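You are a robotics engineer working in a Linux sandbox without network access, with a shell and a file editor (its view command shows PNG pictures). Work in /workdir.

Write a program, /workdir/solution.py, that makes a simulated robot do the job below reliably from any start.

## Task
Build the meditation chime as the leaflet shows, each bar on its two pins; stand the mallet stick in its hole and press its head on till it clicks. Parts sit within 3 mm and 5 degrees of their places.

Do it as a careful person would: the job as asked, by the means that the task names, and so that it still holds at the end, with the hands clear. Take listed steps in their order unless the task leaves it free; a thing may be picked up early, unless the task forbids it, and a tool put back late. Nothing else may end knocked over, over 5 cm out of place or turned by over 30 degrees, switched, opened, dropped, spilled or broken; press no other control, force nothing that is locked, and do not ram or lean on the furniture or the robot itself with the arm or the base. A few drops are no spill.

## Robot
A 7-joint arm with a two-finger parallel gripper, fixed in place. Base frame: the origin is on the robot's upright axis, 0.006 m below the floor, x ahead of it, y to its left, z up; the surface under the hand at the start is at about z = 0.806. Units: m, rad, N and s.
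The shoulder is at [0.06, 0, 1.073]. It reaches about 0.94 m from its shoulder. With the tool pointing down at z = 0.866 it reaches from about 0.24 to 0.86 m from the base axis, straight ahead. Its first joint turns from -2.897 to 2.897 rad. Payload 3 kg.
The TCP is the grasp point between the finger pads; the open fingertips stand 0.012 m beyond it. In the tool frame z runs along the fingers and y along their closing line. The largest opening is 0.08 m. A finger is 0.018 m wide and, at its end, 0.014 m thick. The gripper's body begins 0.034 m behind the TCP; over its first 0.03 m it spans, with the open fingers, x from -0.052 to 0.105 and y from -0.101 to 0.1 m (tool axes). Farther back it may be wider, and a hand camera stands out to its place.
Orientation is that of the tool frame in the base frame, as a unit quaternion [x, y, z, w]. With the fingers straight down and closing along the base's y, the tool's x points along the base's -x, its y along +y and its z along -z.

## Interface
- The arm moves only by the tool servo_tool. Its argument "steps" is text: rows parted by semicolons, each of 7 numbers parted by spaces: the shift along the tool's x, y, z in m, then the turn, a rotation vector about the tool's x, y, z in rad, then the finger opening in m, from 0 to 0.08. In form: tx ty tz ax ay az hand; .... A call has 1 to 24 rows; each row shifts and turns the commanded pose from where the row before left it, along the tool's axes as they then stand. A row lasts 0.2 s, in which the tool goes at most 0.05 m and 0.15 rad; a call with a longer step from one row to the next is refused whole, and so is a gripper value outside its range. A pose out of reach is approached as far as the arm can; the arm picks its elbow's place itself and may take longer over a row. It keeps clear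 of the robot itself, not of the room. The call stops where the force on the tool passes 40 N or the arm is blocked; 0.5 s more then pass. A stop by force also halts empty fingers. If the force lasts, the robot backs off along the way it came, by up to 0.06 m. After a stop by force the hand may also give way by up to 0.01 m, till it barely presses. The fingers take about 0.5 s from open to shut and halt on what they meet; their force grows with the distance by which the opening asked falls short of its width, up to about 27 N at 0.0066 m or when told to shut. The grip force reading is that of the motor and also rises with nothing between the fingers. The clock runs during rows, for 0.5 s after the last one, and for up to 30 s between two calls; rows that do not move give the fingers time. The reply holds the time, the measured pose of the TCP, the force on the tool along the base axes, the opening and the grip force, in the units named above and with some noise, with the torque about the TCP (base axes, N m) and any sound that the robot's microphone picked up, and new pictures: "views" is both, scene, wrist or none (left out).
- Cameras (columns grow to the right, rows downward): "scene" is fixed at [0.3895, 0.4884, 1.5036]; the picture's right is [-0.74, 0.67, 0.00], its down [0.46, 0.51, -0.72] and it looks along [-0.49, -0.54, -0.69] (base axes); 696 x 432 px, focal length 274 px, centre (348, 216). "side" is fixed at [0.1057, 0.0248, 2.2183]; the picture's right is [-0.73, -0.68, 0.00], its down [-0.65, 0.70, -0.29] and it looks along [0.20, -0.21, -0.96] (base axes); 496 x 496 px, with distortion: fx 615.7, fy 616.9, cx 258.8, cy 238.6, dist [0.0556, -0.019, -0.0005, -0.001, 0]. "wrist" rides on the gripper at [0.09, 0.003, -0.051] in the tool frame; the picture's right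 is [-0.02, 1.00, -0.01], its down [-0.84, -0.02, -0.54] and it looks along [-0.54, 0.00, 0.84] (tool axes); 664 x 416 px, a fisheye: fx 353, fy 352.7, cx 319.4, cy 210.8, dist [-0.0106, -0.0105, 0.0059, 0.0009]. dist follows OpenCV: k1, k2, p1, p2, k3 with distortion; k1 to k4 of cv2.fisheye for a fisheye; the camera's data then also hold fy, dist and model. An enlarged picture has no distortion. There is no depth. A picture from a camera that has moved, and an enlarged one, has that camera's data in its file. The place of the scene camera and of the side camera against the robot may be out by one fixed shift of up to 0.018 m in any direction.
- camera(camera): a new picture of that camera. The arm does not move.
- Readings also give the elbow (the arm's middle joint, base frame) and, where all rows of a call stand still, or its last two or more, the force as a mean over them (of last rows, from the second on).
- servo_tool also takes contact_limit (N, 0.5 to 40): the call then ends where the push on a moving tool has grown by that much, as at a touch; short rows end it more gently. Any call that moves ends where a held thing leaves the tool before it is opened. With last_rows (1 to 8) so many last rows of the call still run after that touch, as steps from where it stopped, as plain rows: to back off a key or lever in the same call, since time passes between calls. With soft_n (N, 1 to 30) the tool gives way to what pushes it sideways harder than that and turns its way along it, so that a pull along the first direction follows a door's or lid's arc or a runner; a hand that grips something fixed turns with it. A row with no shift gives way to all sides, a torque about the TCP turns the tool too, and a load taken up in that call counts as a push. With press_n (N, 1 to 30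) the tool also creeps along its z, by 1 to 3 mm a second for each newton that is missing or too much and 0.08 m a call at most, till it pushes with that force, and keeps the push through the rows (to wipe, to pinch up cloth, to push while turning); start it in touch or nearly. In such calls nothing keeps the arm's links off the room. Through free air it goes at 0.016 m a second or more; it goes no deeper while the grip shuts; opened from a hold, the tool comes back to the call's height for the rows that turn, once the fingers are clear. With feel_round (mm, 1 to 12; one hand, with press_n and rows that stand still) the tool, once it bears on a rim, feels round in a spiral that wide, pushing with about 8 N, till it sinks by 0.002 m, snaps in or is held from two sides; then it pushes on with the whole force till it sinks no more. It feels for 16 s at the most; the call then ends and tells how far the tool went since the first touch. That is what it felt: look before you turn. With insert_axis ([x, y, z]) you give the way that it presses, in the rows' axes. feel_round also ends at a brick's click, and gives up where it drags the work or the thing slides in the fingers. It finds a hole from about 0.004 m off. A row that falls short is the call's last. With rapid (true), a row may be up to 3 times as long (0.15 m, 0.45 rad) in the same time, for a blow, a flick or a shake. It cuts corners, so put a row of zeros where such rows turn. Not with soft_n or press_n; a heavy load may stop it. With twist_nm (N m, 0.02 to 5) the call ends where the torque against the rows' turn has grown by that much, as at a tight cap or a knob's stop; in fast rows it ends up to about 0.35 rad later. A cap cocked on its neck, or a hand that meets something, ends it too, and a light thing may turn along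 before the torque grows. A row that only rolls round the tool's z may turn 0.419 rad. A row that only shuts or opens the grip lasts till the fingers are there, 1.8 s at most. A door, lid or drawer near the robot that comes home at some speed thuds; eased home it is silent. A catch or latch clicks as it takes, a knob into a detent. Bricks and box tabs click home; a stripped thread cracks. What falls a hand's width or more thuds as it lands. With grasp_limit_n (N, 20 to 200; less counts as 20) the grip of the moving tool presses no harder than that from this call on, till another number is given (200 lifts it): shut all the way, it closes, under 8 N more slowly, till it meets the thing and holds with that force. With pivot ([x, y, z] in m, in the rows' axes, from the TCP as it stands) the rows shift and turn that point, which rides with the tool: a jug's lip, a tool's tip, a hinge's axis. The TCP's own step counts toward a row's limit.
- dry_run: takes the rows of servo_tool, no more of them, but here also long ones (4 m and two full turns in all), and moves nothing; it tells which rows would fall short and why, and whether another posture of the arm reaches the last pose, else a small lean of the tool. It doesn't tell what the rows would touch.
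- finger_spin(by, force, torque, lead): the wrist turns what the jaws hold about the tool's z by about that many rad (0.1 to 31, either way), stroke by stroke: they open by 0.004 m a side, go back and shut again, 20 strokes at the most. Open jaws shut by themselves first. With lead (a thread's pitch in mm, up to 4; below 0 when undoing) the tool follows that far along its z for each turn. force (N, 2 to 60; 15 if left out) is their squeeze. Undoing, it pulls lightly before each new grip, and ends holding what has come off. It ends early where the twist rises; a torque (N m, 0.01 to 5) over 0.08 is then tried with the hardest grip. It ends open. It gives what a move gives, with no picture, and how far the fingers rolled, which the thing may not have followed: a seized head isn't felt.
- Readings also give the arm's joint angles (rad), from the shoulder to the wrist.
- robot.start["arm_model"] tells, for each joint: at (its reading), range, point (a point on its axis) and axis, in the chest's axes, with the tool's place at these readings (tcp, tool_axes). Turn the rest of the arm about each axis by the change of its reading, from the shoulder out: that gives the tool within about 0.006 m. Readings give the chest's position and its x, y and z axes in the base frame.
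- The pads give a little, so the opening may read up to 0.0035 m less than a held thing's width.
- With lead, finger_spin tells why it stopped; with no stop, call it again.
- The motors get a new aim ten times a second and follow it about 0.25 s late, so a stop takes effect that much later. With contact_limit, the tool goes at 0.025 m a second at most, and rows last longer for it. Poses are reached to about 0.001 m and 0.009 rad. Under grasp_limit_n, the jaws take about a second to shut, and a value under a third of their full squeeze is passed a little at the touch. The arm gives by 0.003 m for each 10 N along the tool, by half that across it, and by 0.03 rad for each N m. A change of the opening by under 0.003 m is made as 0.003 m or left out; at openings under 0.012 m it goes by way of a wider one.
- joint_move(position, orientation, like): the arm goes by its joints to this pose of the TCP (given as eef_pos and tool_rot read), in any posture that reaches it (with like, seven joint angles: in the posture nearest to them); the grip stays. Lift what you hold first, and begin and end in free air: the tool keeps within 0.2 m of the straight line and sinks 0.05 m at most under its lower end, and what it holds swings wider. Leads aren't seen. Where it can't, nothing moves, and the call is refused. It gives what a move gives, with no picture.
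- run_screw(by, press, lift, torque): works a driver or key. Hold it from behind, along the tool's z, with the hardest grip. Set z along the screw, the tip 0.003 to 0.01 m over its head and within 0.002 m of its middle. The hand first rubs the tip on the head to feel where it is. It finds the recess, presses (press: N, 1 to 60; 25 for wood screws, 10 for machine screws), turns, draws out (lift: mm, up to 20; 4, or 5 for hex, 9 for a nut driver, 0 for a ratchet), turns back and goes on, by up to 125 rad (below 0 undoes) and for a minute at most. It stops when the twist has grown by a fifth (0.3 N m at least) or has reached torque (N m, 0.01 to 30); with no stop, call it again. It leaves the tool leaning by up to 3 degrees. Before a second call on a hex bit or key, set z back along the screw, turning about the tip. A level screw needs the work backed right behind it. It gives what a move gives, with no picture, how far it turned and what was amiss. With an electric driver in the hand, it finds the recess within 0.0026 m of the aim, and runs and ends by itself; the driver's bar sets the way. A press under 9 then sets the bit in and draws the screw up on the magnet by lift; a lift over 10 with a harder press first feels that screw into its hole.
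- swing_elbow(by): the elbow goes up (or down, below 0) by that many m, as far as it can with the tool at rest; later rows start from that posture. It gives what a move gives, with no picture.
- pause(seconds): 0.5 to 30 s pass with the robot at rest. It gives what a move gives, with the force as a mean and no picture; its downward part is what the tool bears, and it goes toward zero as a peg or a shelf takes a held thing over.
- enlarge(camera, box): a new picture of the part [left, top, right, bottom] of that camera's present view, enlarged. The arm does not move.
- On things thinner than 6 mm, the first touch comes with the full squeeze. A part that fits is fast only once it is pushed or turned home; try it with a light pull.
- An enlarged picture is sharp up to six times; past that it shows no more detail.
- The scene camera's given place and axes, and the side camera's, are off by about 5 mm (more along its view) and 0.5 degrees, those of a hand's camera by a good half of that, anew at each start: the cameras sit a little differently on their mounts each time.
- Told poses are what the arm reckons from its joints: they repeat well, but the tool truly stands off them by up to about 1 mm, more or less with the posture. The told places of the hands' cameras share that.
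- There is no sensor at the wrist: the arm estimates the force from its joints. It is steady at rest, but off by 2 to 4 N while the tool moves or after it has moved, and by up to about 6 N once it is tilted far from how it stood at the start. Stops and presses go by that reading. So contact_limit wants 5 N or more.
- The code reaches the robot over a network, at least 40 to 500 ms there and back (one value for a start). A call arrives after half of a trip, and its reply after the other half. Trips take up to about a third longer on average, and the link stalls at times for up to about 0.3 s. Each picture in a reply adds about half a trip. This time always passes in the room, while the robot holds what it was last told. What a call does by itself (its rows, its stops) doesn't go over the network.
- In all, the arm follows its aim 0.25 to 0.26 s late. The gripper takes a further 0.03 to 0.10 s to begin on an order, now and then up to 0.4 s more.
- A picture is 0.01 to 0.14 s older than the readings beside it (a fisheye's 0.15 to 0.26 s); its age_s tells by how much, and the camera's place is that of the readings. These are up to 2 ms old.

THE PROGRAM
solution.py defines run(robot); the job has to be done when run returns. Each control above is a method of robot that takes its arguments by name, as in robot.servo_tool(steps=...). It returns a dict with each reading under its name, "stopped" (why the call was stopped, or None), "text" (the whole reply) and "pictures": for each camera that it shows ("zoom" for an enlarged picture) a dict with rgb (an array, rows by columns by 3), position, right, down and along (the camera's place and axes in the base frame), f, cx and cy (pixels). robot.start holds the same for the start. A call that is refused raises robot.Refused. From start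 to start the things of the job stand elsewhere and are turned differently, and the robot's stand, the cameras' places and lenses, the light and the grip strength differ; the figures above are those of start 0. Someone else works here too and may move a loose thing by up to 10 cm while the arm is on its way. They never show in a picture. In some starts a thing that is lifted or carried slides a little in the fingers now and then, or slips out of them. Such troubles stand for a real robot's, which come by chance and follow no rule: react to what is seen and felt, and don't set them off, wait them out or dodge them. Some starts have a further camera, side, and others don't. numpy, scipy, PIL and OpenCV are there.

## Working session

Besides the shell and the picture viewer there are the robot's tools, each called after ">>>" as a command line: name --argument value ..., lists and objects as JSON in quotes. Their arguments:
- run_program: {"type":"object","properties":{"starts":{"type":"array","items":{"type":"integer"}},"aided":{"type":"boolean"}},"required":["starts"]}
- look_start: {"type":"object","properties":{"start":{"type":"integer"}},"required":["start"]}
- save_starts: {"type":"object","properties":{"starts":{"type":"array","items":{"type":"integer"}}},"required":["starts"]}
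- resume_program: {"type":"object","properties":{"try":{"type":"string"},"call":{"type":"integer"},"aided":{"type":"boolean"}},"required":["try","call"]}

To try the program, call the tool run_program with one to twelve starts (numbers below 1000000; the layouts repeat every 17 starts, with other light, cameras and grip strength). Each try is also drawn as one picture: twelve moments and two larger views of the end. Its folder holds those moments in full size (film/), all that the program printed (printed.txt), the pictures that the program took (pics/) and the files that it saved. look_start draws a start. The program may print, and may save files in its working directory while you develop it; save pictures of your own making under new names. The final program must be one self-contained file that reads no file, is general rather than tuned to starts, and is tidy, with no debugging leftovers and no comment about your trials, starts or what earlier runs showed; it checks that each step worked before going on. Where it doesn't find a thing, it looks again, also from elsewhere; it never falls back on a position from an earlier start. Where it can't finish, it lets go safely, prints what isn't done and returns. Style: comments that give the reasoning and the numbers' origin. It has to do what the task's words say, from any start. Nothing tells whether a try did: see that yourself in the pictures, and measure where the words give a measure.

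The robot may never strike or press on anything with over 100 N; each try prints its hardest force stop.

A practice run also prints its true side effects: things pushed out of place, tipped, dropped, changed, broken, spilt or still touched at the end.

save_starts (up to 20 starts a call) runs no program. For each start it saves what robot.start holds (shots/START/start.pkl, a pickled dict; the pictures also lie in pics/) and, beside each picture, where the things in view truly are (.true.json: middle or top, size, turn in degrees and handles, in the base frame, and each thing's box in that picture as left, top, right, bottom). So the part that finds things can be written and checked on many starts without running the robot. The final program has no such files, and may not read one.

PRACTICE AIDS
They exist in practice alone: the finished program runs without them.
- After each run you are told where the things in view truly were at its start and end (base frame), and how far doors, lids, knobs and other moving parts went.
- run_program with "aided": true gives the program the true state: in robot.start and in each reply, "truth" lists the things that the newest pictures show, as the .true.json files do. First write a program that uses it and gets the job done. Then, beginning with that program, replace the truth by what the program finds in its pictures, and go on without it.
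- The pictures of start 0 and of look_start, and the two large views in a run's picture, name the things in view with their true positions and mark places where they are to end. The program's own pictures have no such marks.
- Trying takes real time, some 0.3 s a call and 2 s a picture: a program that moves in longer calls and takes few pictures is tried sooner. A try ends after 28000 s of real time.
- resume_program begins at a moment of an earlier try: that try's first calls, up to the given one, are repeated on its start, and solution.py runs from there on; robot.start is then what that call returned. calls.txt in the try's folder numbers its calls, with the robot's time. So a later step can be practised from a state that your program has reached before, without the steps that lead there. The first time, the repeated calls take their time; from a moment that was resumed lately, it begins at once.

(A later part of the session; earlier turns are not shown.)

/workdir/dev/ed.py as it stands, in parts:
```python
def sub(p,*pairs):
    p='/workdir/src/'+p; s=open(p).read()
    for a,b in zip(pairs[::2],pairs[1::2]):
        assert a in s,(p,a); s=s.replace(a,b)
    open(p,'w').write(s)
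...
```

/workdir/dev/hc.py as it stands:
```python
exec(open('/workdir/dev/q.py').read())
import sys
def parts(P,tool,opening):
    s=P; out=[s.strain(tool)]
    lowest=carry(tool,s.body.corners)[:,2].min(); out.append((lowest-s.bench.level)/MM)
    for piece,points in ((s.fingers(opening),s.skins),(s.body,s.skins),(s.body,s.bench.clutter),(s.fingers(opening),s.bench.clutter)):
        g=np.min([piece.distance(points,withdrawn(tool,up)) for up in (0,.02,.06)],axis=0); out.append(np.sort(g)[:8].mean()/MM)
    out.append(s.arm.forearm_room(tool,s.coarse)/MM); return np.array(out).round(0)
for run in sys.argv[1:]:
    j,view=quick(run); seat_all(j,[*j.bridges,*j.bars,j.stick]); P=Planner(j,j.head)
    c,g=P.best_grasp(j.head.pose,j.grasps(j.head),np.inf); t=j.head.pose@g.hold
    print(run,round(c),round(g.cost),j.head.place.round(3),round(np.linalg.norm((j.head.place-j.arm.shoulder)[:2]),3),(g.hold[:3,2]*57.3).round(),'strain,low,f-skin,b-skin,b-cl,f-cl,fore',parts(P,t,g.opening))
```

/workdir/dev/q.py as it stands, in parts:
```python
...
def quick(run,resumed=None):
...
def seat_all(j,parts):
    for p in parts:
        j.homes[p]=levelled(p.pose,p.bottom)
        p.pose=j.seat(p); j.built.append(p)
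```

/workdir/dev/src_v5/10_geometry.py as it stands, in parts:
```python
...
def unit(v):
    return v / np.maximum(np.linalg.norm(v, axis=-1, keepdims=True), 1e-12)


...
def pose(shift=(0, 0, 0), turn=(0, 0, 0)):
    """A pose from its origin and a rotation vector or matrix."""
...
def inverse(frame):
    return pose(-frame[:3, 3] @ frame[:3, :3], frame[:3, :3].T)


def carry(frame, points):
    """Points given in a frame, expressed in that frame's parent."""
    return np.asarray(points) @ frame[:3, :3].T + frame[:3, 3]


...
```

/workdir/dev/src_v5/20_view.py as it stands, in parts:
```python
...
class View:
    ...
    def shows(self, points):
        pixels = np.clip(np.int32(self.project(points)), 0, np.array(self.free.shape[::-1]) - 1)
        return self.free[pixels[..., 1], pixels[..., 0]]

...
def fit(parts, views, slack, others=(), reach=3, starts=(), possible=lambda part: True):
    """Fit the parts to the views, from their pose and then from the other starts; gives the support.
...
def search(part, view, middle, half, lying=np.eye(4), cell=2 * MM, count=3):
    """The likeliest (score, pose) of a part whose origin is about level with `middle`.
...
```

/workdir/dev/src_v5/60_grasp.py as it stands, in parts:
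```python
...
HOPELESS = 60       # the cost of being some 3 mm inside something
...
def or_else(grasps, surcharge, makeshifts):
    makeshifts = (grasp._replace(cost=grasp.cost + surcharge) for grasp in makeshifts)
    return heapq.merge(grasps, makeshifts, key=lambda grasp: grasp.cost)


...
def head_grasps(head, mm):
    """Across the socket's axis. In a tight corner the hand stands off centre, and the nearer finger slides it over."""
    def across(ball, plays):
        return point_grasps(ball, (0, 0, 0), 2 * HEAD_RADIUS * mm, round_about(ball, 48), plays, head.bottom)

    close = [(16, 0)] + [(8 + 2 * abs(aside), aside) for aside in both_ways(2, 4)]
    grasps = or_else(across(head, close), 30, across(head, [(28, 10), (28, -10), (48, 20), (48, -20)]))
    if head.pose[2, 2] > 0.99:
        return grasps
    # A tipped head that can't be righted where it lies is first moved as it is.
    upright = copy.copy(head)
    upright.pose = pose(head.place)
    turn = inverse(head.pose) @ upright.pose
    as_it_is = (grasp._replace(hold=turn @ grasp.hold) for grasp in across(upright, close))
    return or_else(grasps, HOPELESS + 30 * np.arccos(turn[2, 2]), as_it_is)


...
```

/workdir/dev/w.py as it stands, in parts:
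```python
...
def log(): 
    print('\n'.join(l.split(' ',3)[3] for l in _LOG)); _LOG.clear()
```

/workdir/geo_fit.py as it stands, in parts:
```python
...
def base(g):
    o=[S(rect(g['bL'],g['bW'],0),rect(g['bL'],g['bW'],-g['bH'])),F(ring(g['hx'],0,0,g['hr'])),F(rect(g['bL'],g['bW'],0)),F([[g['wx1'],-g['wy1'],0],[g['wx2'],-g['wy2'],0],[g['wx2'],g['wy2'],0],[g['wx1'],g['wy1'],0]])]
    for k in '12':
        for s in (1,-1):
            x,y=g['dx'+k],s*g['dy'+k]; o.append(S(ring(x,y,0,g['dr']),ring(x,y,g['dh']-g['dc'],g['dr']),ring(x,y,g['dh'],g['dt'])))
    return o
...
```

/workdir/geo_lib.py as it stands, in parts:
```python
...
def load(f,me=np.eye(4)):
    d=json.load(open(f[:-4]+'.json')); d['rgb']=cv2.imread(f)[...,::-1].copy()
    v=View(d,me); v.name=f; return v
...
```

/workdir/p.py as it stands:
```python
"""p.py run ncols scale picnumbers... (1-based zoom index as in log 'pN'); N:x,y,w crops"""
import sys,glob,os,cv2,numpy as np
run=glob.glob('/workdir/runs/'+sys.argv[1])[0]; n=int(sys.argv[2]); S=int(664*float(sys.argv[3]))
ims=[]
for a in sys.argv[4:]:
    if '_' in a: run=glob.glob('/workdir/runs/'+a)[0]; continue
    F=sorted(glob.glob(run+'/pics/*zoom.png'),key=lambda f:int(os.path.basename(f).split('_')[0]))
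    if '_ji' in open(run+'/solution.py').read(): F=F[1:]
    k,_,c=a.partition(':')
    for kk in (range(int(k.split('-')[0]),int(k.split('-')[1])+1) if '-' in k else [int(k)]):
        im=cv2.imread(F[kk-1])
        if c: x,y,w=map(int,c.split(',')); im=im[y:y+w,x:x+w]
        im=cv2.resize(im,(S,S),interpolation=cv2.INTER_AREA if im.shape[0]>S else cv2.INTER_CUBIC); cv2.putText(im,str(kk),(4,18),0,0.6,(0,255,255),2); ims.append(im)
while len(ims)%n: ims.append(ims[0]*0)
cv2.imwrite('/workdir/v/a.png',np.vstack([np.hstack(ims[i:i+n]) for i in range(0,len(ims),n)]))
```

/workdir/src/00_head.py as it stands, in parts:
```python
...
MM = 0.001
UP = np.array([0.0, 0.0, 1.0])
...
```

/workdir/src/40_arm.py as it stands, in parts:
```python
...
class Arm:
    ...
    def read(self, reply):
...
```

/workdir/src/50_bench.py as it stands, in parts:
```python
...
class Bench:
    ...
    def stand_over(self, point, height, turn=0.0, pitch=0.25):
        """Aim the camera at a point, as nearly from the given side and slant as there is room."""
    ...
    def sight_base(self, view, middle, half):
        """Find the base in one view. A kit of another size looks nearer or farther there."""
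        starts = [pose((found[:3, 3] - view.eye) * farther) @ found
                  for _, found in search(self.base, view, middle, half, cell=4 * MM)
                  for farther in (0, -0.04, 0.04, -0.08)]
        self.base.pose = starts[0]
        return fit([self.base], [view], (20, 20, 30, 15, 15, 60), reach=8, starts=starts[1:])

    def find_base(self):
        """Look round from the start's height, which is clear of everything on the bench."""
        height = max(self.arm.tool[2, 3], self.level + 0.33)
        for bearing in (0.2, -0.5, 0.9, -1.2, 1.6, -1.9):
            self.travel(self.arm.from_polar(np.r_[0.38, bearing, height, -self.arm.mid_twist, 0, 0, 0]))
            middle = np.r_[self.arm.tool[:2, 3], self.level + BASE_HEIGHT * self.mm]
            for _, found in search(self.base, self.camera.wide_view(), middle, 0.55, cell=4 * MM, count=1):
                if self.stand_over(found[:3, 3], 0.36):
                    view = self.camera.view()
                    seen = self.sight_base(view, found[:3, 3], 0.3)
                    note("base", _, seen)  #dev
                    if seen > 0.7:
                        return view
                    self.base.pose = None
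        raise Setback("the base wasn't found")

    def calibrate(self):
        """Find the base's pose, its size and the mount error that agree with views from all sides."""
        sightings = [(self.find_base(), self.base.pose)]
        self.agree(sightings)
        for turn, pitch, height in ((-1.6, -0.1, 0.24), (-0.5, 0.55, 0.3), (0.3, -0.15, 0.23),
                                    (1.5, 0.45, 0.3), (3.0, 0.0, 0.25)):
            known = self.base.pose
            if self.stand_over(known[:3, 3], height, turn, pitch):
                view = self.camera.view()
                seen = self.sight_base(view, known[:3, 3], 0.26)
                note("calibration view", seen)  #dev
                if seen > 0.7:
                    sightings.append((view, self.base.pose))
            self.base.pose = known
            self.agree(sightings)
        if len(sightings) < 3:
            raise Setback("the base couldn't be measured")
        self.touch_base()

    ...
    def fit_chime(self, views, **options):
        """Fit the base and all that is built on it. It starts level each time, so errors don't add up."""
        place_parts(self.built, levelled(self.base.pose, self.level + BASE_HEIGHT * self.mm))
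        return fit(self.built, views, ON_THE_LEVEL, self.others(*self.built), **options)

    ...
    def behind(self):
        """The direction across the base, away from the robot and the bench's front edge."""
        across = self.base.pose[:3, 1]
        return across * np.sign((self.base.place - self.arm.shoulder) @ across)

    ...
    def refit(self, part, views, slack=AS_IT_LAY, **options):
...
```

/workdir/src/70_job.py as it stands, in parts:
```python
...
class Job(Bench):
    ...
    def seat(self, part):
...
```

```bash
cd /workdir && python3 - <<'E'
import sys; sys.path.insert(0,'dev')
from ed import *
sub('60_grasp.py','or_else(across(head, close), 30, across','or_else(across(head, close), HOPELESS, across')
E
python3 dev/hc.py 036_start209 023_start22 036_start215 030_start113; ./S 036_start204 | tail -8 | cut -c1-260; grep -E "agree|touch base|calibration view" runs/036_start204/log.txt | cut -c1-150 | tail -5; awk '/===== review/{f=1} f' runs/036_start204/log.txt | grep -vE "settled|stops so|travel" | head -34 | cut -d' ' -f2,4- | cut -c1-100
```

```text
036_start209 236 26 [0.43 0.8  0.81] 0.881 [ 23.  34. -40.] strain,low,f-skin,b-skin,b-cl,f-cl,fore [10.  8. 54. 26. -4.  3. -4.]
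023_start22 225 25 [0.43 0.8  0.81] 0.879 [ 24.  28. -44.] strain,low,f-skin,b-skin,b-cl,f-cl,fore [11. 18. 53. 26. -6.  4. 11.]
036_start215 140 87 [0.32 0.82 0.8 ] 0.861 [ -4.  27. -50.] strain,low,f-skin,b-skin,b-cl,f-cl,fore [ 9.  1. 90. 15. -0. 10. 20.]
030_start113 63 18 [0.32 0.82 0.81] 0.86 [ -7.  27. -50.] strain,low,f-skin,b-skin,b-cl,f-cl,fore [14.  5. 97.  5.  6. 22. 27.]
p82 purple: g2 L =1.2
p88 white: g4 L =1.7
p94 stick: !p96:stick isn't sti+ g2 L L L L L L L L L L L L L L L L L =4.2
p111 head: !p116:head isn't hea+ g1 L P12 P20 =2.7
p130 review: =2.1 =1.6 =2.9 =1.1 =1.0 =1.5 =2.1 =4.6 =2.7
p132 orange: =14.7 slidep135 =5.3 =4.6 !p140:hand's way =5.3 =6.2 slidep143 =4.4 =3.1 !p148:hand's way =3.3 =4.9 slidep151 =4.1 !p154:orange bar isn't ora? ora+ =6.8 =4.7 !p164:hand's way =4.1 =4.6 slidep167 =4.5 =3.0 !p174:hand's way =3.2 =3.2 slidep177 =4.1 
p198 yellow: =4.5 =14.5 slidep201 =2.5
p204 white: =6.9 =3.5 !p207:arm was stopped on its way =2.2
c16 p6 t35 agree 5 size 975.32 level 804.98 mount [0.7 -5.3 1.6 -2.0 -2.3 4.6] base [323.0 -213.6 840.1]
c19 p7 t41 calibration view 0.96
c19 p7 t41 agree 6 size 975.05 level 804.95 mount [0.8 -5.3 1.9 -1.9 -2.3 4.5] base [323.1 -213.6 840.1]
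c22 p7 t53 touch base [-0.1 -0.0 1.1] [-1.3 0.5 1.9]
c23 p7 t55 touch base 1.15 [-2.0 1.8 7.2]
p130 ===== review
p132 refit red bar 0.73 [-0.0 -1.4 1.5 -73.0 -8.1 0.3] 
p132 on seat? red bar [-0.1 -1.5 1.5] 4.21
p132 refit orange bar 0.80 [0.0 -0.8 0.0 -165.6 -4.3 0.8] 
p132 on seat? orange bar [-0.6 -1.5 0.1] 9.45
p132 refit yellow bar 0.88 [-1.8 -0.7 0.4 -103.6 -2.0 0.6] 
p132 on seat? yellow bar [-2.6 -1.1 0.4] 5.93
p132 refit green bar 0.87 [-0.1 -0.1 0.4 -27.2 0.1 0.0] 
p132 on seat? green bar [-1.0 -0.2 0.4] 1.56
p132 refit teal bar 0.79 [-0.1 0.2 0.5 39.5 -4.4 0.9] 
p132 on seat? teal bar [0.4 0.8 0.5] 2.28
p132 refit blue bar 0.84 [-1.2 -0.1 0.1 1.8 -2.4 -3.3] 
p132 on seat? blue bar [-1.4 -0.4 0.1] 0.31
p132 refit purple bar 0.85 [-0.1 -1.3 -1.5 9.1 35.2 -41.6] 
p132 on seat? purple bar [-0.8 -1.4 -1.4] 3.28
p132 refit white bar 0.97 [0.4 -3.0 -1.9 -1.9 -2.1 1.8] 
p132 on seat? white bar [-0.7 -4.1 -1.9] 0.16
p132 refit head 1.00 [0.3 0.1 0.3 -0.0 -0.0 0.0] 
p132 on seat? head [1.9 0.2 -1.9] 0.00
p132 ===== orange bar
p133 refit orange bar 0.84 [0.1 2.7 -1.6 -9.2 -19.4 -32.4] 
p135 refit orange bar 0.78 [-10.0 2.9 9.7 -518.4 13.9 42.2] 
p135 on seat? orange bar [-10.7 1.3 10.0] 36.25
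p135 touch False [0.6 -0.3 -8.7] [5.0 -10.1 -0.0]
p136 refit orange bar 0.86 [-2.1 -4.9 0.8 -25.0 -44.2 -0.7] 
p136 on seat? orange bar [-1.9 -4.9 0.8] 2.91
p136 off aim [0.5 0.3 2.0 7.3 -2.9 -1.6]
p138 refit orange bar 0.76 [-2.4 -3.8 -0.7 -6.5 19.4 -10.4] 
p138 on seat? orange bar [-2.5 -3.8 -0.7] 1.32
p138 plan 67.01 19.27 [3.4 0.8 8.9] [-16.9 -6.6 -54.3] -67.16 25.37
p139 refit orange bar 1.00 [2.2 -0.8 -1.1 -5.4 -10.8 11.3] 
p139 plan 79.15 19.23 [-19.7 0.9 8.3] [8.6 -6.9 -56.2] -66.04 25.37
p140 refit orange bar 0.96 [-0.6 0.3 -0.5 2.8 -12.5 0.8] 
p140 move ended stopped in row 9: the force on the tool changed by as much as was aske [-0.4 0.6 -7.
```

```bash
cd /workdir; grep -E "p141 " runs/036_start204/log.txt | head -1 | cut -c1-30; grep -E "agree|calibration view" runs/036_start204/log.txt | cut -d' ' -f4- | cut -c1-110 | head -9; ./S 036_start204 | head -10 | tr '\n' ' '; python3 p.py 036_start204 4 0.5 131 132 134 135
```

```text
c593 p141 t994 refit orange ba
agree 1 size 995.09 level 800.00 mount [0.0 -0.0 0.0 -2.2 0.8 0.3] base [329.4 -217.9 835.8]
calibration view 0.97
agree 2 size 966.43 level 810.21 mount [2.0 -3.3 0.1 -2.7 1.5 1.3] base [325.2 -212.0 845.0]
calibration view 0.94
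agree 3 size 969.03 level 805.57 mount [0.4 -5.8 3.3 -3.2 0.2 3.7] base [323.5 -213.1 840.5]
calibration view 0.75
agree 4 size 975.90 level 804.90 mount [0.8 -5.9 1.4 -2.7 -1.7 4.3] base [323.1 -213.2 840.0]
calibration view 0.91
agree 5 size 975.32 level 804.98 mount [0.7 -5.3 1.6 -2.0 -2.3 4.6] base [323.0 -213.6 840.1]
#036_start204 p22 bridge: g2 L =1.1 p28 bridge: g10 L =1.8 p34 red: g3 !p36:fingers missed red bar !p37:red bar isn't red+ !p44:hand's way g12 L =0.5 p52 orange: g2 L =1.3 p58 yellow: g2 L =1.1 p64 green: g2 L =1.7 p70 teal: g2 L =1.7 p76 blue: g2 L =1.2 p82 purple: g2 L =1.2 
```

View /workdir/v/a.png

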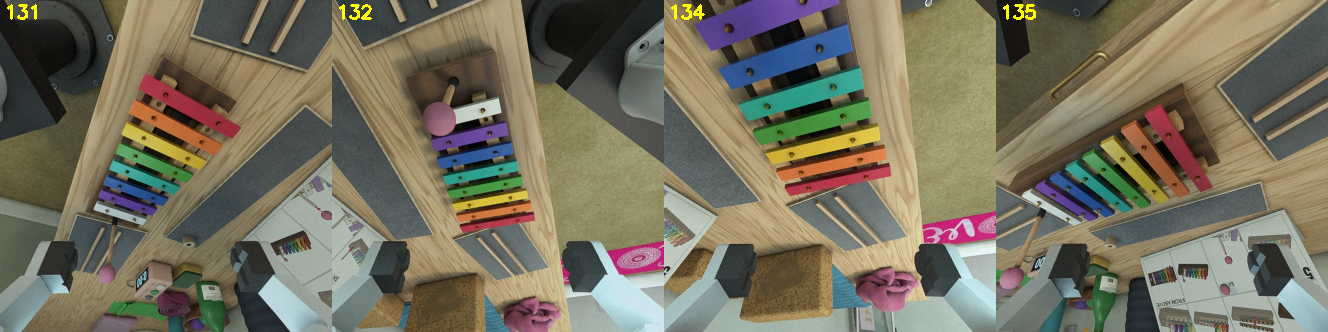

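>>> save_starts --starts '[204,208,209,213,215,217,218,219,220,102,103,104,105,108,109,110,112,113,114,116]'

```text
shots/204: start.pkl, pics/000_scene.true.json, pics/000_wrist.true.json, pics/000_side.true.json
shots/208: start.pkl, pics/000_scene.true.json, pics/000_wrist.true.json, pics/000_side.true.json
shots/209: start.pkl, pics/000_scene.true.json, pics/000_wrist.true.json, pics/000_side.true.json
shots/213: start.pkl, pics/000_scene.true.json, pics/000_wrist.true.json, pics/000_side.true.json
shots/215: start.pkl, pics/000_scene.true.json, pics/000_wrist.true.json, pics/000_side.true.json
shots/217: start.pkl, pics/000_scene.true.json, pics/000_wrist.true.json, pics/000_side.true.json
shots/218: start.pkl, pics/000_scene.true.json, pics/000_wrist.true.json, pics/000_side.true.json
shots/219: start.pkl, pics/000_scene.true.json, pics/000_wrist.true.json, pics/000_side.true.json
shots/220: start.pkl, pics/000_scene.true.json, pics/000_wrist.true.json, pics/000_side.true.json
shots/102: start.pkl, pics/000_scene.true.json, pics/000_wrist.true.json, pics/000_side.true.json
shots/103: start.pkl, pics/000_scene.true.json, pics/000_wrist.true.json, pics/000_side.true.json
shots/104: start.pkl, pics/000_scene.true.json, pics/000_wrist.true.json, pics/000_side.true.json
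shots/105: start.pkl, pics/000_scene.true.json, pics/000_wrist.true.json, pics/000_side.true.json
shots/108: start.pkl, pics/000_scene.true.json, pics/000_wrist.true.json, pics/000_side.true.json
shots/109: start.pkl, pics/000_scene.true.json, pics/000_wrist.true.json, pics/000_side.true.json
shots/110: start.pkl, pics/000_scene.true.json, pics/000_wrist.true.json, pics/000_side.true.json
shots/112: start.pkl, pics/000_scene.true.json, pics/000_wrist.true.json, pics/000_side.true.json
shots/113: start.pkl, pics/000_scene.true.json, pics/000_wrist.true.json, pics/000_side.true.json
shots/114: start.pkl, pics/000_scene.true.json, pics/000_wrist.true.json, pics/000_side.true.json
shots/116: start.pkl, pics/000_scene.true.json, pics/000_wrist.true.json, pics/000_side.true.json
```

```bash
cd /workdir && cat > dev/cal.py <<'E'
import json,glob,re,sys,numpy as np
np.set_printoptions(precision=1,suppress=True,linewidth=200)
def true_base(s):
    for f in glob.glob(f'/workdir/shots/{s}/pics/*.true.json'):
        d=json.load(open(f)); d=d if isinstance(d,list) else next(v for v in d.values() if isinstance(v,list))
        for t in d:
            if t['name']=='chime base': return t
if __name__=='__main__':
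  for r in sorted(glob.glob('runs/03[06]_*')):
    s=r.split('start')[1]; t=true_base(s); L=open(r+'/log.txt').read()
    m=re.findall(r'agree (\d) size (\S+) level (\S+) mount \[(.*?)\] base \[(.*?)\]',L)[-1]; e=float(re.findall(r'touch base (-?\d\S*) ',L)[0])
    b=np.array(m[4].split(),float); seen=re.findall(r'calibration view 0?(\S+)',L)
    print(s,m[0],'dlen',round(float(m[1])*.329-t['size'][0]*1000,1),'dxy',b[:2]-np.array(t['centre'][:2])*1000,'dtop',round(b[2]-t['foot_top_z'][1]*1000,1),'touch',e,'mount',m[3],min(seen))
E
python3 dev/cal.py; sed -n 1,215p src/20_view.py
```

```text
102 5 dlen -0.4 dxy [-0.2 -0.4] dtop -11.9 touch 0.52 mount 0.3 -2.6 -2.8 -3.9 -3.3 -1.0 .89
103 6 dlen 1.7 dxy [0.2 0.7] dtop -12.3 touch 0.68 mount -1.2 -0.1 1.1 1.1 1.6 -1.1 .85
104 6 dlen -2.5 dxy [-0.5 -0.6] dtop -11.7 touch -0.52 mount -2.8 -0.9 -0.3 -5.1 8.4 0.2 .88
105 6 dlen 1.1 dxy [ 0.4 -0.6] dtop -11.7 touch 0.08 mount 2.1 -2.8 -2.0 -0.5 -2.0 0.5 .91
108 6 dlen 0.6 dxy [0.3 0.3] dtop -11.9 touch 0.11 mount -2.3 -2.8 -3.5 5.3 0.1 0.9 .87
109 6 dlen -0.5 dxy [-1.3  0. ] dtop -11.9 touch 0.01 mount 3.7 -3.8 -2.6 6.6 -7.0 1.0 .92
110 6 dlen 3.6 dxy [ 0.6 -0.6] dtop -11.3 touch -0.14 mount 0.1 -1.5 4.8 -0.6 2.1 5.8 .89
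112 6 dlen 2.7 dxy [ 0.1 -0.1] dtop -12.6 touch 0.7 mount -3.3 -1.5 -2.1 2.0 -2.5 2.4 .90
113 6 dlen 1.1 dxy [0.  0.6] dtop -11.7 touch 0.37 mount 2.6 -0.5 -0.6 -1.2 -1.4 -3.9 .92
114 6 dlen -0.2 dxy [-1.1  0.2] dtop -12.7 touch 1.19 mount 1.3 -1.8 0.2 -0.7 -1.1 2.3 .86
116 6 dlen 0.3 dxy [ 0.7 -0.1] dtop -11.2 touch 0.18 mount 0.7 -2.0 -0.3 5.9 -1.1 -0.7 .90
204 6 dlen 3.8 dxy [-0.9 -0.6] dtop -12.9 touch 1.15 mount 0.8 -5.3 1.9 -1.9 -2.3 4.5 .75
208 5 dlen 0.5 dxy [-0.5  0.7] dtop -12.5 touch -0.33 mount 3.6 -1.0 4.1 -4.4 -0.8 2.5 .49
209 6 dlen 0.8 dxy [ 0.2 -0.3] dtop -12.5 touch 1.0 mount -2.1 -2.6 0.4 -3.0 2.2 -1.9 .90
213 6 dlen 0.1 dxy [-0.9 -0.2] dtop -12.7 touch 1.4 mount -1.1 -1.1 -2.9 2.3 7.8 0.2 .77
215 6 dlen -0.1 dxy [-0.7 -0.2] dtop -11.9 touch 0.52 mount 1.8 -2.0 3.5 -5.1 2.2 -1.8 .90
217 6 dlen -2.6 dxy [0.3 1.3] dtop -14.2 touch 0.63 mount -1.0 -2.1 -1.4 6.8 -2.7 2.4 .91
218 6 dlen 1.4 dxy [ 0.9 -0.1] dtop -11.5 touch 0.39 mount -0.2 -0.1 1.1 4.3 -1.6 -4.7 .90
219 6 dlen 0.4 dxy [-0.4 -0.7] dtop -13.9 touch 0.71 mount 1.4 -1.4 -0.1 -1.7 1.7 -3.3 .92
220 6 dlen 0.2 dxy [0.2 1. ] dtop -14.0 touch 0.7 mount 3.4 -1.6 3.0 -0.8 -5.6 4.0 .91
# ---------------------------------------------------------------------------
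# Measuring in the hand camera's pictures
# ---------------------------------------------------------------------------

GAMMA = 2.2     # of the pictures' brightness scale
BLACK = 25      # added to a brightness, it keeps the grain in dark areas from counting as edges


def told_pose(picture):
    axes = np.column_stack([picture["right"], picture["down"], picture["along"]])
    return pose(picture["position"], Rotation.from_matrix(axes).as_matrix())


def lookup(image, pixels):
    return cv2.remap(image, np.float32(pixels), None, cv2.INTER_LINEAR, borderMode=cv2.BORDER_REPLICATE)


def square_grid(frame, half, cell):
    steps = np.arange(-half, half, cell)
    return carry(frame, np.stack([*np.meshgrid(steps, steps), np.zeros((len(steps),) * 2)], axis=-1))


class View:
    """An enlarged picture (it has no distortion), with the hand as it then stood."""

    def __init__(self, picture, mount_error, hand):
        self.rgb = np.ascontiguousarray(picture["rgb"], np.uint8)
        self.light = np.float32(self.rgb) ** GAMMA
        self.f = picture["f"]
        self.centre = np.array([picture["cx"], picture["cy"]]) - 0.5
        self.told = told_pose(picture)
        self.pose = self.told @ mount_error
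        self.hand = hand

    @property
    def eye(self):
        return self.pose[:3, 3]

    def project(self, points):
        local = (points - self.eye) @ self.pose[:3, :3]
        return local[..., :2] / np.maximum(local[..., 2:], MM) * self.f + self.centre

    def free(self):
        """The pixels that are inside the picture and beside the hand, by 15 mrad or more."""
        free = np.zeros(self.rgb.shape[:2], np.uint8)
        free[5:-5, 5:-5] = 1
        for solid in self.hand.solids[:5]:
            hull = cv2.convexHull(np.int32(self.project(carry(self.hand.pose, solid))))
            cv2.fillConvexPoly(free, hull, 0)
            cv2.polylines(free, [hull], True, 0, int(0.03 * self.f))
        return free > 0

    def shows(self, points):
        pixels = np.clip(np.int32(self.project(points)), 0, np.array(self.free.shape[::-1]) - 1)
        return self.free[pixels[..., 1], pixels[..., 0]]

    def on_plane(self, frame, half, cell):
        """The picture laid onto a square in a frame's xy plane, and where it is valid."""
        points = square_grid(frame, half, cell)
        cell_pixels = cell * self.f / np.linalg.norm(frame[:3, 3] - self.eye)
        smooth = cv2.GaussianBlur(self.rgb, (0, 0), max(0.4 * cell_pixels, 0.3))
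        return lookup(smooth, self.project(points)), self.shows(points), points


def nearest_edges(view, points, tangents, reach, tint):
    """For each outline point, the likeliest edge across the outline within about `reach`.

    Gives the direction across, the edge's offset along it, a weight from 0 to 1 and
    the length that a pixel covers there.
    """
    across = unit(np.cross(tangents, points - view.eye))
    along = np.cross(unit(points - view.eye), across)
    pixels = view.project(points)
    per_across, per_along = ((view.project(points + 1e-4 * way) - pixels) / 1e-4 for way in (across, along))
    pixel = 1 / np.linalg.norm(per_across, axis=1)
    reach = np.maximum(reach, 1.2 * pixel)[:, None]
    step = np.maximum(reach / 3, pixel[:, None])
    ticks = np.arange(-10, 11)
    line = pixels[:, None] + (per_across * step)[:, None] * ticks[:, None]
    light = np.mean([lookup(view.light, line + (per_along * step * k)[:, None]) for k in (-1, -0.5, 0, 0.5, 1)], axis=0)
    # Blur spreads the light evenly, so an edge is where the light changes fastest.
    # Its contrast, a difference of logarithms, is alike in light and shade.
    slope, contrast = (np.linalg.norm((profile[:, 2:] - profile[:, :-2]) @ tint, axis=2) for profile in (
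        light / (light.mean(axis=1, keepdims=True) + BLACK ** GAMMA), np.log(light ** (1 / GAMMA) + BLACK)))
    before, here, after, contrast = slope[:, :-2], slope[:, 1:-1], slope[:, 2:], contrast[:, 1:-1]
    vertex = np.clip(0.5 * (before - after) / np.minimum(before - 2 * here + after, -1e-9), -1, 1)
    offsets = (ticks[2:-2] + vertex) * step
    # Wood grain has contrasts of about 0.1, the parts' outlines of 0.3 and more.
    strength = (here > before) * (here >= after) * contrast ** 2 / (contrast ** 2 + 0.15 ** 2)
    likelihood = strength * np.exp(-0.5 * (offsets / reach) ** 2)
    best = np.arange(len(points)), likelihood.argmax(axis=1)
    return across, offsets[best], likelihood[best] ** 2 / (likelihood.sum(axis=1) + 0.01), pixel


def visible_outline(parts, view, others):
    """The parts' outline where the view can see it, in the first part's frame."""
    outlines = [part.outline(view.eye) for part in parts]
    points, tangents = (np.vstack([outline[k] for outline in outlines]) for k in (0, 1))
    shapes = np.concatenate([outline[2] + 100 * k for k, outline in enumerate(outlines)])
    local = carry(inverse(parts[0].pose), points)
    seen = view.shows(points) & (local[:, 2] > parts[0].hem)
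    for part in (*parts, *others):
        seen[seen] = ~part.hides(points[seen], view.eye)
    return local[seen], tangents[seen] @ parts[0].pose[:3, :3], shapes[seen]


def place_parts(parts, new_pose):
    """Put the first part at a pose and take the others along."""
    for part in parts[1:]:
        offset = difference(parts[0].pose, part.pose)
        part.pose = new_pose @ pose(offset[:3], offset[3:])
    parts[0].pose = new_pose


def support(parts, views, others=(), if_hidden=0.0):
    """How much of the outline lies on edges, from 0 to 1; holes and pins count like bodies."""
    shares = []
    for view in views:
        points, tangents, shapes = visible_outline(parts, view, others)
        if len(points) >= 10:
            frame, reach = parts[0].pose, (0.4 if view is views[-1] else 0.8) * MM
            weight = nearest_edges(view, carry(frame, points), tangents @ frame[:3, :3].T, reach, parts[0].tint)[2]
            shares += [(np.mean(weight[shapes == s] > 0.25), min(np.sum(shapes == s), 40))
                       for s in np.unique(shapes)]
    return float(np.average([s[0] for s in shares], weights=[s[1] for s in shares])) if shares else if_hidden


def draw_to_edges(parts, views, slack, others, reaches):
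    """Move the parts, as one body, onto the edges found within ever smaller reaches (mm)."""
    start = parts[0].pose
    # The seventh unknown is how much thinner or fatter blur and shading make a thing look.
    stiffness = 1 / (np.r_[slack, 0.2] * MM) ** 2
    for reach in np.array(reaches) * MM:
        outlines = [(view, *visible_outline(parts, view, others)[:2]) for view in views]
        frame = parts[0].pose
        for _ in range(4):
            matrix, vector = np.diag(stiffness), stiffness * np.r_[difference(frame, start), 0]
            for view, points, tangents in outlines:
                if len(points) < 10:
                    continue
                across, offset, weight, pixel = nearest_edges(
                    view, carry(frame, points), tangents @ frame[:3, :3].T, reach, parts[0].tint)
                # A round thing's outline is too short to tell its distance.
                sight = unit(points * parts[0].core - carry(inverse(frame), view.eye))
                across = np.cross(np.cross(sight, across @ frame[:3, :3]), sight)
                slopes = np.column_stack([across, np.cross(points, across), np.ones(len(points))])
                # Neighbouring points err together: a view counts as 60 free measurements.
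                weight = weight * min(1, 60 / len(points)) / ((reach / 3) ** 2 + (pixel / 3) ** 2)
                grip, pull = slopes.T @ (slopes * weight[:, None]), slopes.T @ (weight * offset)
                # The arm's reckoning shifts by some 0.4 mm between postures. The hand is where
                # the last view was taken, so the others may give by that much.
                give = grip[:, :3] @ np.linalg.inv(grip[:3, :3] + np.eye(3) / (0.4 * MM) ** 2) * (view is not views[-1])
                matrix += grip - give @ grip[:3]
                vector += pull - give @ pull[:3]
            change = np.linalg.solve(matrix, vector)
            frame = frame @ pose(change[:3], change[3:6])
        place_parts(parts, frame)


def fit(parts, views, slack, others=(), reach=3, starts=(), possible=lambda part: True):
    """Fit the parts to the views, from their pose and then from the other starts; gives the support.

    `slack` is how far the first part may be expected to shift (mm) and turn (mrad) along its
    own axes, `reach` how far its outline may be off (mm). A wide reach can catch an edge of
    the background, so a narrow one is tried first.
    """
    wide = [step for step in (8, 5, 3, 1.5, 0.7, 0.35) if step <= reach]
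    best, best_pose = 0.0, parts[0].pose
    trials = [(best_pose, wide[-2:], 0.97)] + [(start, wide, 0.9) for start in (best_pose, *starts)]
    for start, reaches, enough in trials:
        place_parts(parts, start)
        draw_to_edges(parts, views, slack, others, reaches)
        seen = support(parts, views, others)
        if seen > best + 0.025 and possible(parts[0]):
            best, best_pose = seen, parts[0].pose
        if best > enough:
            break
    place_parts(parts, best_pose)
    return best


def paint_likeness(rgb, paint):
    hue, saturation, value = cv2.split(cv2.cvtColor(np.float32(rgb / 255), cv2.COLOR_RGB2HSV))
    if paint == "white":
        return np.clip((0.4 - saturation) / 0.15, 0, 1) * np.clip((value / np.median(value) - 0.7) / 0.2, 0, 1)
    centre, play, least = paint
    off = np.degrees(wrap(np.radians(hue - centre)))
    return np.exp(-(off / play) ** 4) * np.clip((saturation - least) / 0.2 + 0.5, 0, 1)


def edge_field(rgb, tint=np.eye(3)):
    """Edge directions, squared as complex numbers so that it doesn't matter which side is darker."""
    log = np.log(np.float32(rgb) + BLACK) @ tint
    slope = (cv2.Sobel(log, -1, 1, 0) + 1j * cv2.Sobel(log, -1, 0, 1)) / 4
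    return (slope ** 2).sum(axis=2) / ((abs(slope) ** 2).sum(axis=2) + 0.2 ** 2)


def peaks(score, places, count):
    """Indices of the best scores that are at least 14 mm apart."""
    for _ in range(count):
        best = np.unravel_index(score.argmax(), score.shape)
        yield best
        score = np.where(np.linalg.norm(places - places[best], axis=-1) < 14 * MM, -1, score)


def search(part, view, middle, half, lying=np.eye(4), cell=2 * MM, count=3):
    """The likeliest (score, pose) of a part whose origin is about level with `middle`.

    The outline from above is matched, in every turn, against the picture laid onto that level.
    """
    rgb, valid, places = view.on_plane(pose(middle), half, cell)
    edges = valid * edge_field(rgb, part.tint)
    paint = valid * paint_likeness(rgb, part.paint) if part.paint else None
    if part.paint and paint.sum() * cell ** 2 < (12 * MM) ** 2:
```

```bash
cd /workdir && cat > dev/cal2.py <<'E'
exec(open('/workdir/dev/q.py').read())
import sys,re; sys.path.insert(0,'dev'); from cal import true_base
for run in sys.argv[1:]:
    j,view=quick(run); S=[]; b0=j.base.pose
    for n in range(2,23):
        v=view(n); j.base.pose=b0
        vis=v.shows(carry(b0,j.base.solids[0][:4])).sum()
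        if vis<3 or v.f<400: continue
        s=fit([j.base],[v],(20,20,30,15,15,60),reach=5)
        if s>.7: S.append((n,s,vis,v.told,carry(inverse(v.pose)@j.base.pose,j.base.solids[0][:4]*.8)))
    L=open(f'runs/{run}/log.txt').read()
    pickle.dump(dict(S=S,base=b0,mm=j.mm,corners=j.base.solids[0][:4]*.8,true=true_base(run.split('start')[1]),mount=j.camera.mount),open(f'v/cal_{run}.pkl','wb'))
    print(run,[(n,round(s,2),int(v)) for n,s,v,_,_ in S])
E
(timeout 560 python3 dev/cal2.py 036_start204 030_start110 030_start104 036_start215 030_start102 030_start103 > /tmp/a.txt &  timeout 560 python3 dev/cal2.py 036_start217 030_start112 036_start209 030_start113 036_start218 036_start213 >/tmp/b.txt; wait); cat /tmp/a.txt /tmp/b.txt | sed 's/0\././g; s/, /,/g' | cut -c1-150
```

```text
036_start204 [(2,.97,4),(3,.97,4),(4,.94,3),(5,.75,4),(6,.91,4),(7,.96,4),(14,.91,3),(16,.91,4)]
030_start110 []
030_start104 []
036_start215 []
030_start102 []
030_start103 [(2,.96,4),(3,.94,4),(4,.88,3),(5,.9,4),(6,.85,4),(7,.93,4),(14,.83,3),(16,.86,3)]
036_start217 [(2,.93,4),(3,.95,4),(4,.91,3),(5,.91,4),(6,.92,4),(7,.94,4),(14,.95,3),(16,.92,3)]
030_start112 []
036_start209 [(2,.95,4),(3,.91,4),(4,.91,3),(5,.95,4),(6,.94,4),(7,.97,4),(14,.91,3),(15,.89,3),(16,.91,4)]
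030_start113 []
036_start218 []
036_start213 []
```

```bash
cd /workdir && sed -i 's/ or v.f<400//; s/vis<3/vis<2/; s/range(2,23)/range(1,23)/' dev/cal2.py; (timeout 560 python3 dev/cal2.py 036_start204 030_start110 030_start104 036_start215 030_start102 030_start103 > /tmp/a.txt &  timeout 560 python3 dev/cal2.py 036_start217 030_start112 036_start209 030_start113 036_start218 036_start213 >/tmp/b.txt; wait); cat /tmp/a.txt /tmp/b.txt | sed 's/0\././g; s/, /,/g' | cut -c1-190 | head -3
cat > dev/cal3.py <<'E'
import glob,pickle,sys
for f in ['00_head','10_geometry']: exec(open(f'/workdir/src/{f}.py').read())
np.set_printoptions(precision=1,suppress=True,linewidth=200)
def solve(d,S,fs=1e-6):
    start=d['base']; c=d['corners']
    def misfit(x):
        base,size,me=start@pose(x[:3],(0,0,x[3])),1+x[4],pose(x[5:8],x[8:11])
        E=[x[5:8]/(3*MM),x[8:11]/.005,[x[11]/fs]]
        for n,s,vis,told,seen in S:
            seen=seen*(1,1,1+x[11])
            E.append(np.cross(unit(seen),carry(inverse(told@me)@base,c*size)).ravel()/(.3*MM*size))
        return np.concatenate(E)
    r=least_squares(misfit,np.zeros(12),x_scale=MM,loss='soft_l1',f_scale=2); x=r.x
    return round(d['mm']*(1+x[4])*329000-d['true']['size'][0]*1000,1),x,np.sqrt((r.fun[7:].reshape(-1,12)**2).sum(1)/4)*.3
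for f in sorted(glob.glob('/workdir/v/cal_*.pkl')):
    d=pickle.load(open(f,'rb')); S=d['S']; C=[s for s in S if 2<=s[0]<=7]
    a=solve(d,C); b=solve(d,[s for s in S if s[2]>=3]); c=solve(d,S); e=solve(d,S,.01)
    print(f[-7:-4],'cal',a[0],'3+',b[0],'all',c[0],'f',e[0],round(e[1][11]*1000,1),c[2])
E
python3 dev/cal3.py
```

```text
036_start204 [(1,.97,2),(2,.97,4),(3,.97,4),(4,.94,3),(5,.75,4),(6,.91,4),(7,.96,4),(8,.89,2),(9,.92,2),(10,.89,2),(11,.95,2),(12,.89,2),(13,.89,2),(14,.91,3),(15,.88,2),(16,.91,4),(19,.93,2
030_start110 [(1,.95,4),(2,.97,4),(3,.97,4),(4,.91,3),(5,.89,4),(6,.89,4),(7,.97,4),(8,.88,2),(9,.87,2),(10,.87,2),(11,.88,2),(12,.9,3),(13,.82,2),(14,.92,3),(15,.91,3),(16,.9,4),(19,.95,2),
030_start104 [(1,.96,4),(2,.95,4),(3,.91,4),(4,.89,3),(5,.98,4),(6,.92,3),(7,.96,4),(8,.88,2),(9,.92,2),(10,.93,2),(11,.94,2),(12,.97,2),(13,.94,2),(14,.96,2),(15,.9,2),(16,.91,3),(18,.92,2)
102 cal -0.5 3+ -0.9 all -1.1 f -1.2 -6.0 [0.5 0.2 0.5 0.3 0.3 0.2 0.6 0.9 0.8 2.6 0.7 0.9 0.2 0.3 0.3 5.7 0.9 0.4 0.9]
103 cal 1.8 3+ -0.6 all 0.0 f -0.2 -11.2 [0.8 0.7 0.9 0.3 0.6 0.5 0.4 0.3 0.9 0.5 0.6 0.3 0.6 0.3 1.4 1.5 3.  3.1]
104 cal -2.3 3+ -1.5 all -1.7 f -1.8 -1.9 [0.6 0.6 0.2 0.4 0.4 0.3 0.3 0.7 1.8 5.2 2.4 1.  1.8 0.3 0.5 0.4 8.3 0.8 0.4 0.7 0.4]
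110 cal 3.6 3+ -0.8 all -0.5 f -0.5 -0.2 [0.6 0.5 0.6 0.7 0.4 0.4 0.6 0.5 1.2 0.7 0.6 0.4 0.5 0.3 0.4 0.3 0.5 0.5 1.4 4.1]
112 cal 2.8 3+ -0.1 all -0.3 f -0.3 1.2 [0.8 0.1 0.4 0.5 1.1 0.3 0.3 0.5 1.4 1.  3.8 0.5 0.5 0.2 0.3 0.3 1.2 0.9 1.2 1.6]
113 cal 1.3 3+ -0.8 all -0.5 f -0.5 -0.8 [0.4 0.5 0.4 0.4 0.2 0.2 0.3 0.8 0.7 0.6 2.2 0.9 1.1 0.2 1.  0.8 0.5 0.4 0.5 0.8]
204 cal 3.8 3+ -0.6 all -1.3 f -1.3 2.7 [0.4 0.3 0.3 0.3 1.3 0.2 0.3 0.5 3.  1.1 1.9 0.3 0.6 0.3 0.4 0.4 3.  1.4 2.3 3.3]
209 cal 0.9 3+ -0.9 all -0.8 f -0.7 5.9 [0.5 0.3 0.4 0.2 0.4 0.3 0.2 0.4 0.6 1.1 2.7 0.9 1.2 0.5 0.5 0.3 2.1 0.6 1.  0.7]
213 cal 0.1 3+ -0.4 all -0.8 f -0.8 4.7 [0.8 0.3 0.3 0.2 0.9 0.2 0.2 0.6 1.2 0.9 1.4 0.5 0.3 0.2 0.5 0.3 1.8 1.9 1.9 2.3]
215 cal -0.1 3+ -0.5 all -0.6 f -0.7 -4.3 [0.4 0.2 0.2 0.2 0.2 0.2 0.3 0.4 3.5 0.9 0.4 0.3 0.4 0.1 0.2 0.2 3.2 1.1 1.2 0.6]
217 cal -2.1 3+ -2.1 all -1.3 f -1.4 -8.2 [0.6 0.5 0.8 0.6 1.  0.9 0.7 0.5 0.8 0.7 3.5 2.1 0.4 0.5 0.5 2.4 3.5 1.1 3.1]
218 cal 1.4 3+ -1.7 all -1.5 f -1.4 8.9 [0.9 0.2 0.7 0.3 0.5 0.6 0.6 0.6 1.4 0.5 0.9 0.7 0.5 0.3 0.5 0.3 1.2 5.2 0.6 5.9]
```

```bash
cd /workdir; python3 - <<'E'
import sys; sys.path.insert(0,'dev')
from ed import *
sub('50_bench.py','''        self.base.pose = starts[0]
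        return fit([self.base], [view], (20, 20, 30, 15, 15, 60), reach=8, starts=starts[1:])''','''        if self.base.pose is None:
            self.base.pose = starts.pop(0)
        return fit([self.base], [view], (20, 20, 30, 15, 15, 60), reach=8, starts=starts)''',
'''        for turn, pitch, height in ((-1.6, -0.1, 0.24), (-0.5, 0.55, 0.3), (0.3, -0.15, 0.23),
                                    (1.5, 0.45, 0.3), (3.0, 0.0, 0.25)):
            known = self.base.pose
            if self.stand_over(known[:3, 3], height, turn, pitch):''','''        # Only views that are aimed past the base tell a larger kit from a camera that sits farther forward.
        for turn, pitch, height, past in ((-1.6, -0.1, 0.24, 0), (-1.5, 0.45, 0.33, 0.11), (-0.5, 0.55, 0.3, 0),
                                          (0, 0.25, 0.33, 0.16), (0.3, -0.15, 0.23, 0), (1.5, 0.45, 0.3, 0),
                                          (1.6, 0.3, 0.33, 0.11), (3.0, 0.0, 0.25, 0)):
            known = self.base.pose
            if self.stand_over(known[:3, 3] + past * self.behind(), height, turn, pitch):''',
'''                if seen > 0.7:
                    sightings.append''','''                if seen > 0.78:
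                    sightings.append''')
E
cat > dev/rv.py <<'E'
exec(open('/workdir/dev/q.py').read())
import sys,re
for run in sys.argv[1:]:
    j,view=quick(run); n=int(re.search(r'p(\d+) \S+ ===== review',open(f'runs/{run}/log.txt').read())[1])
    seat_all(j,[*j.bridges,*j.bars,j.stick,j.head]); V=[view(n+1),view(n+2)]; print(run,round(j.fit_chime(V),2))
    for name,off in (('ok',pose()),('up4',pose(UP*.004)),('end',pose(UP*.004,(0,.12,0))),('side4',pose((0,.004,0))),('along5',pose((.005,0,0)))):
        out=[]
        for b in j.bars:
            b.pose=j.seat(b)@off; out.append(round(100*j.refit(b,V,(.7,.7,.3,3,3,10),reach=1.5))); b.pose=j.seat(b)
        print('  ',name,*out)
E
python3 dev/rv.py 036_start204 030_start110 036_start217 036_start213
```

```text
036_start204 0.95
   ok 96 99 99 99 99 100 100 98
   up4 49 83 89 86 78 81 86 69
   end 68 75 66 74 76 80 71 74
   side4 94 55 58 56 60 51 54 62
   along5 50 50 50 50 50 52 48 50
030_start110 0.89
   ok 96 93 98 98 99 97 96 99
   up4 45 75 85 83 93 92 92 84
   end 65 70 74 73 76 73 68 78
   side4 100 92 99 52 65 60 62 79
   along5 48 45 48 49 50 48 46 47
036_start217 0.94
   ok 100 100 94 99 99 98 97 99
   up4 73 67 58 80 78 65 75 77
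   end 75 72 72 71 70 67 64 70
   side4 100 58 52 52 40 36 44 70
   along5 57 49 55 49 62 56 97 46
036_start213 0.95
   ok 100 100 99 94 96 98 98 91
   up4 43 72 68 59 76 73 72 67
   end 74 72 73 68 72 71 66 75
   side4 100 53 65 54 50 40 38 91
   along5 54 50 50 47 48 52 48 46
```

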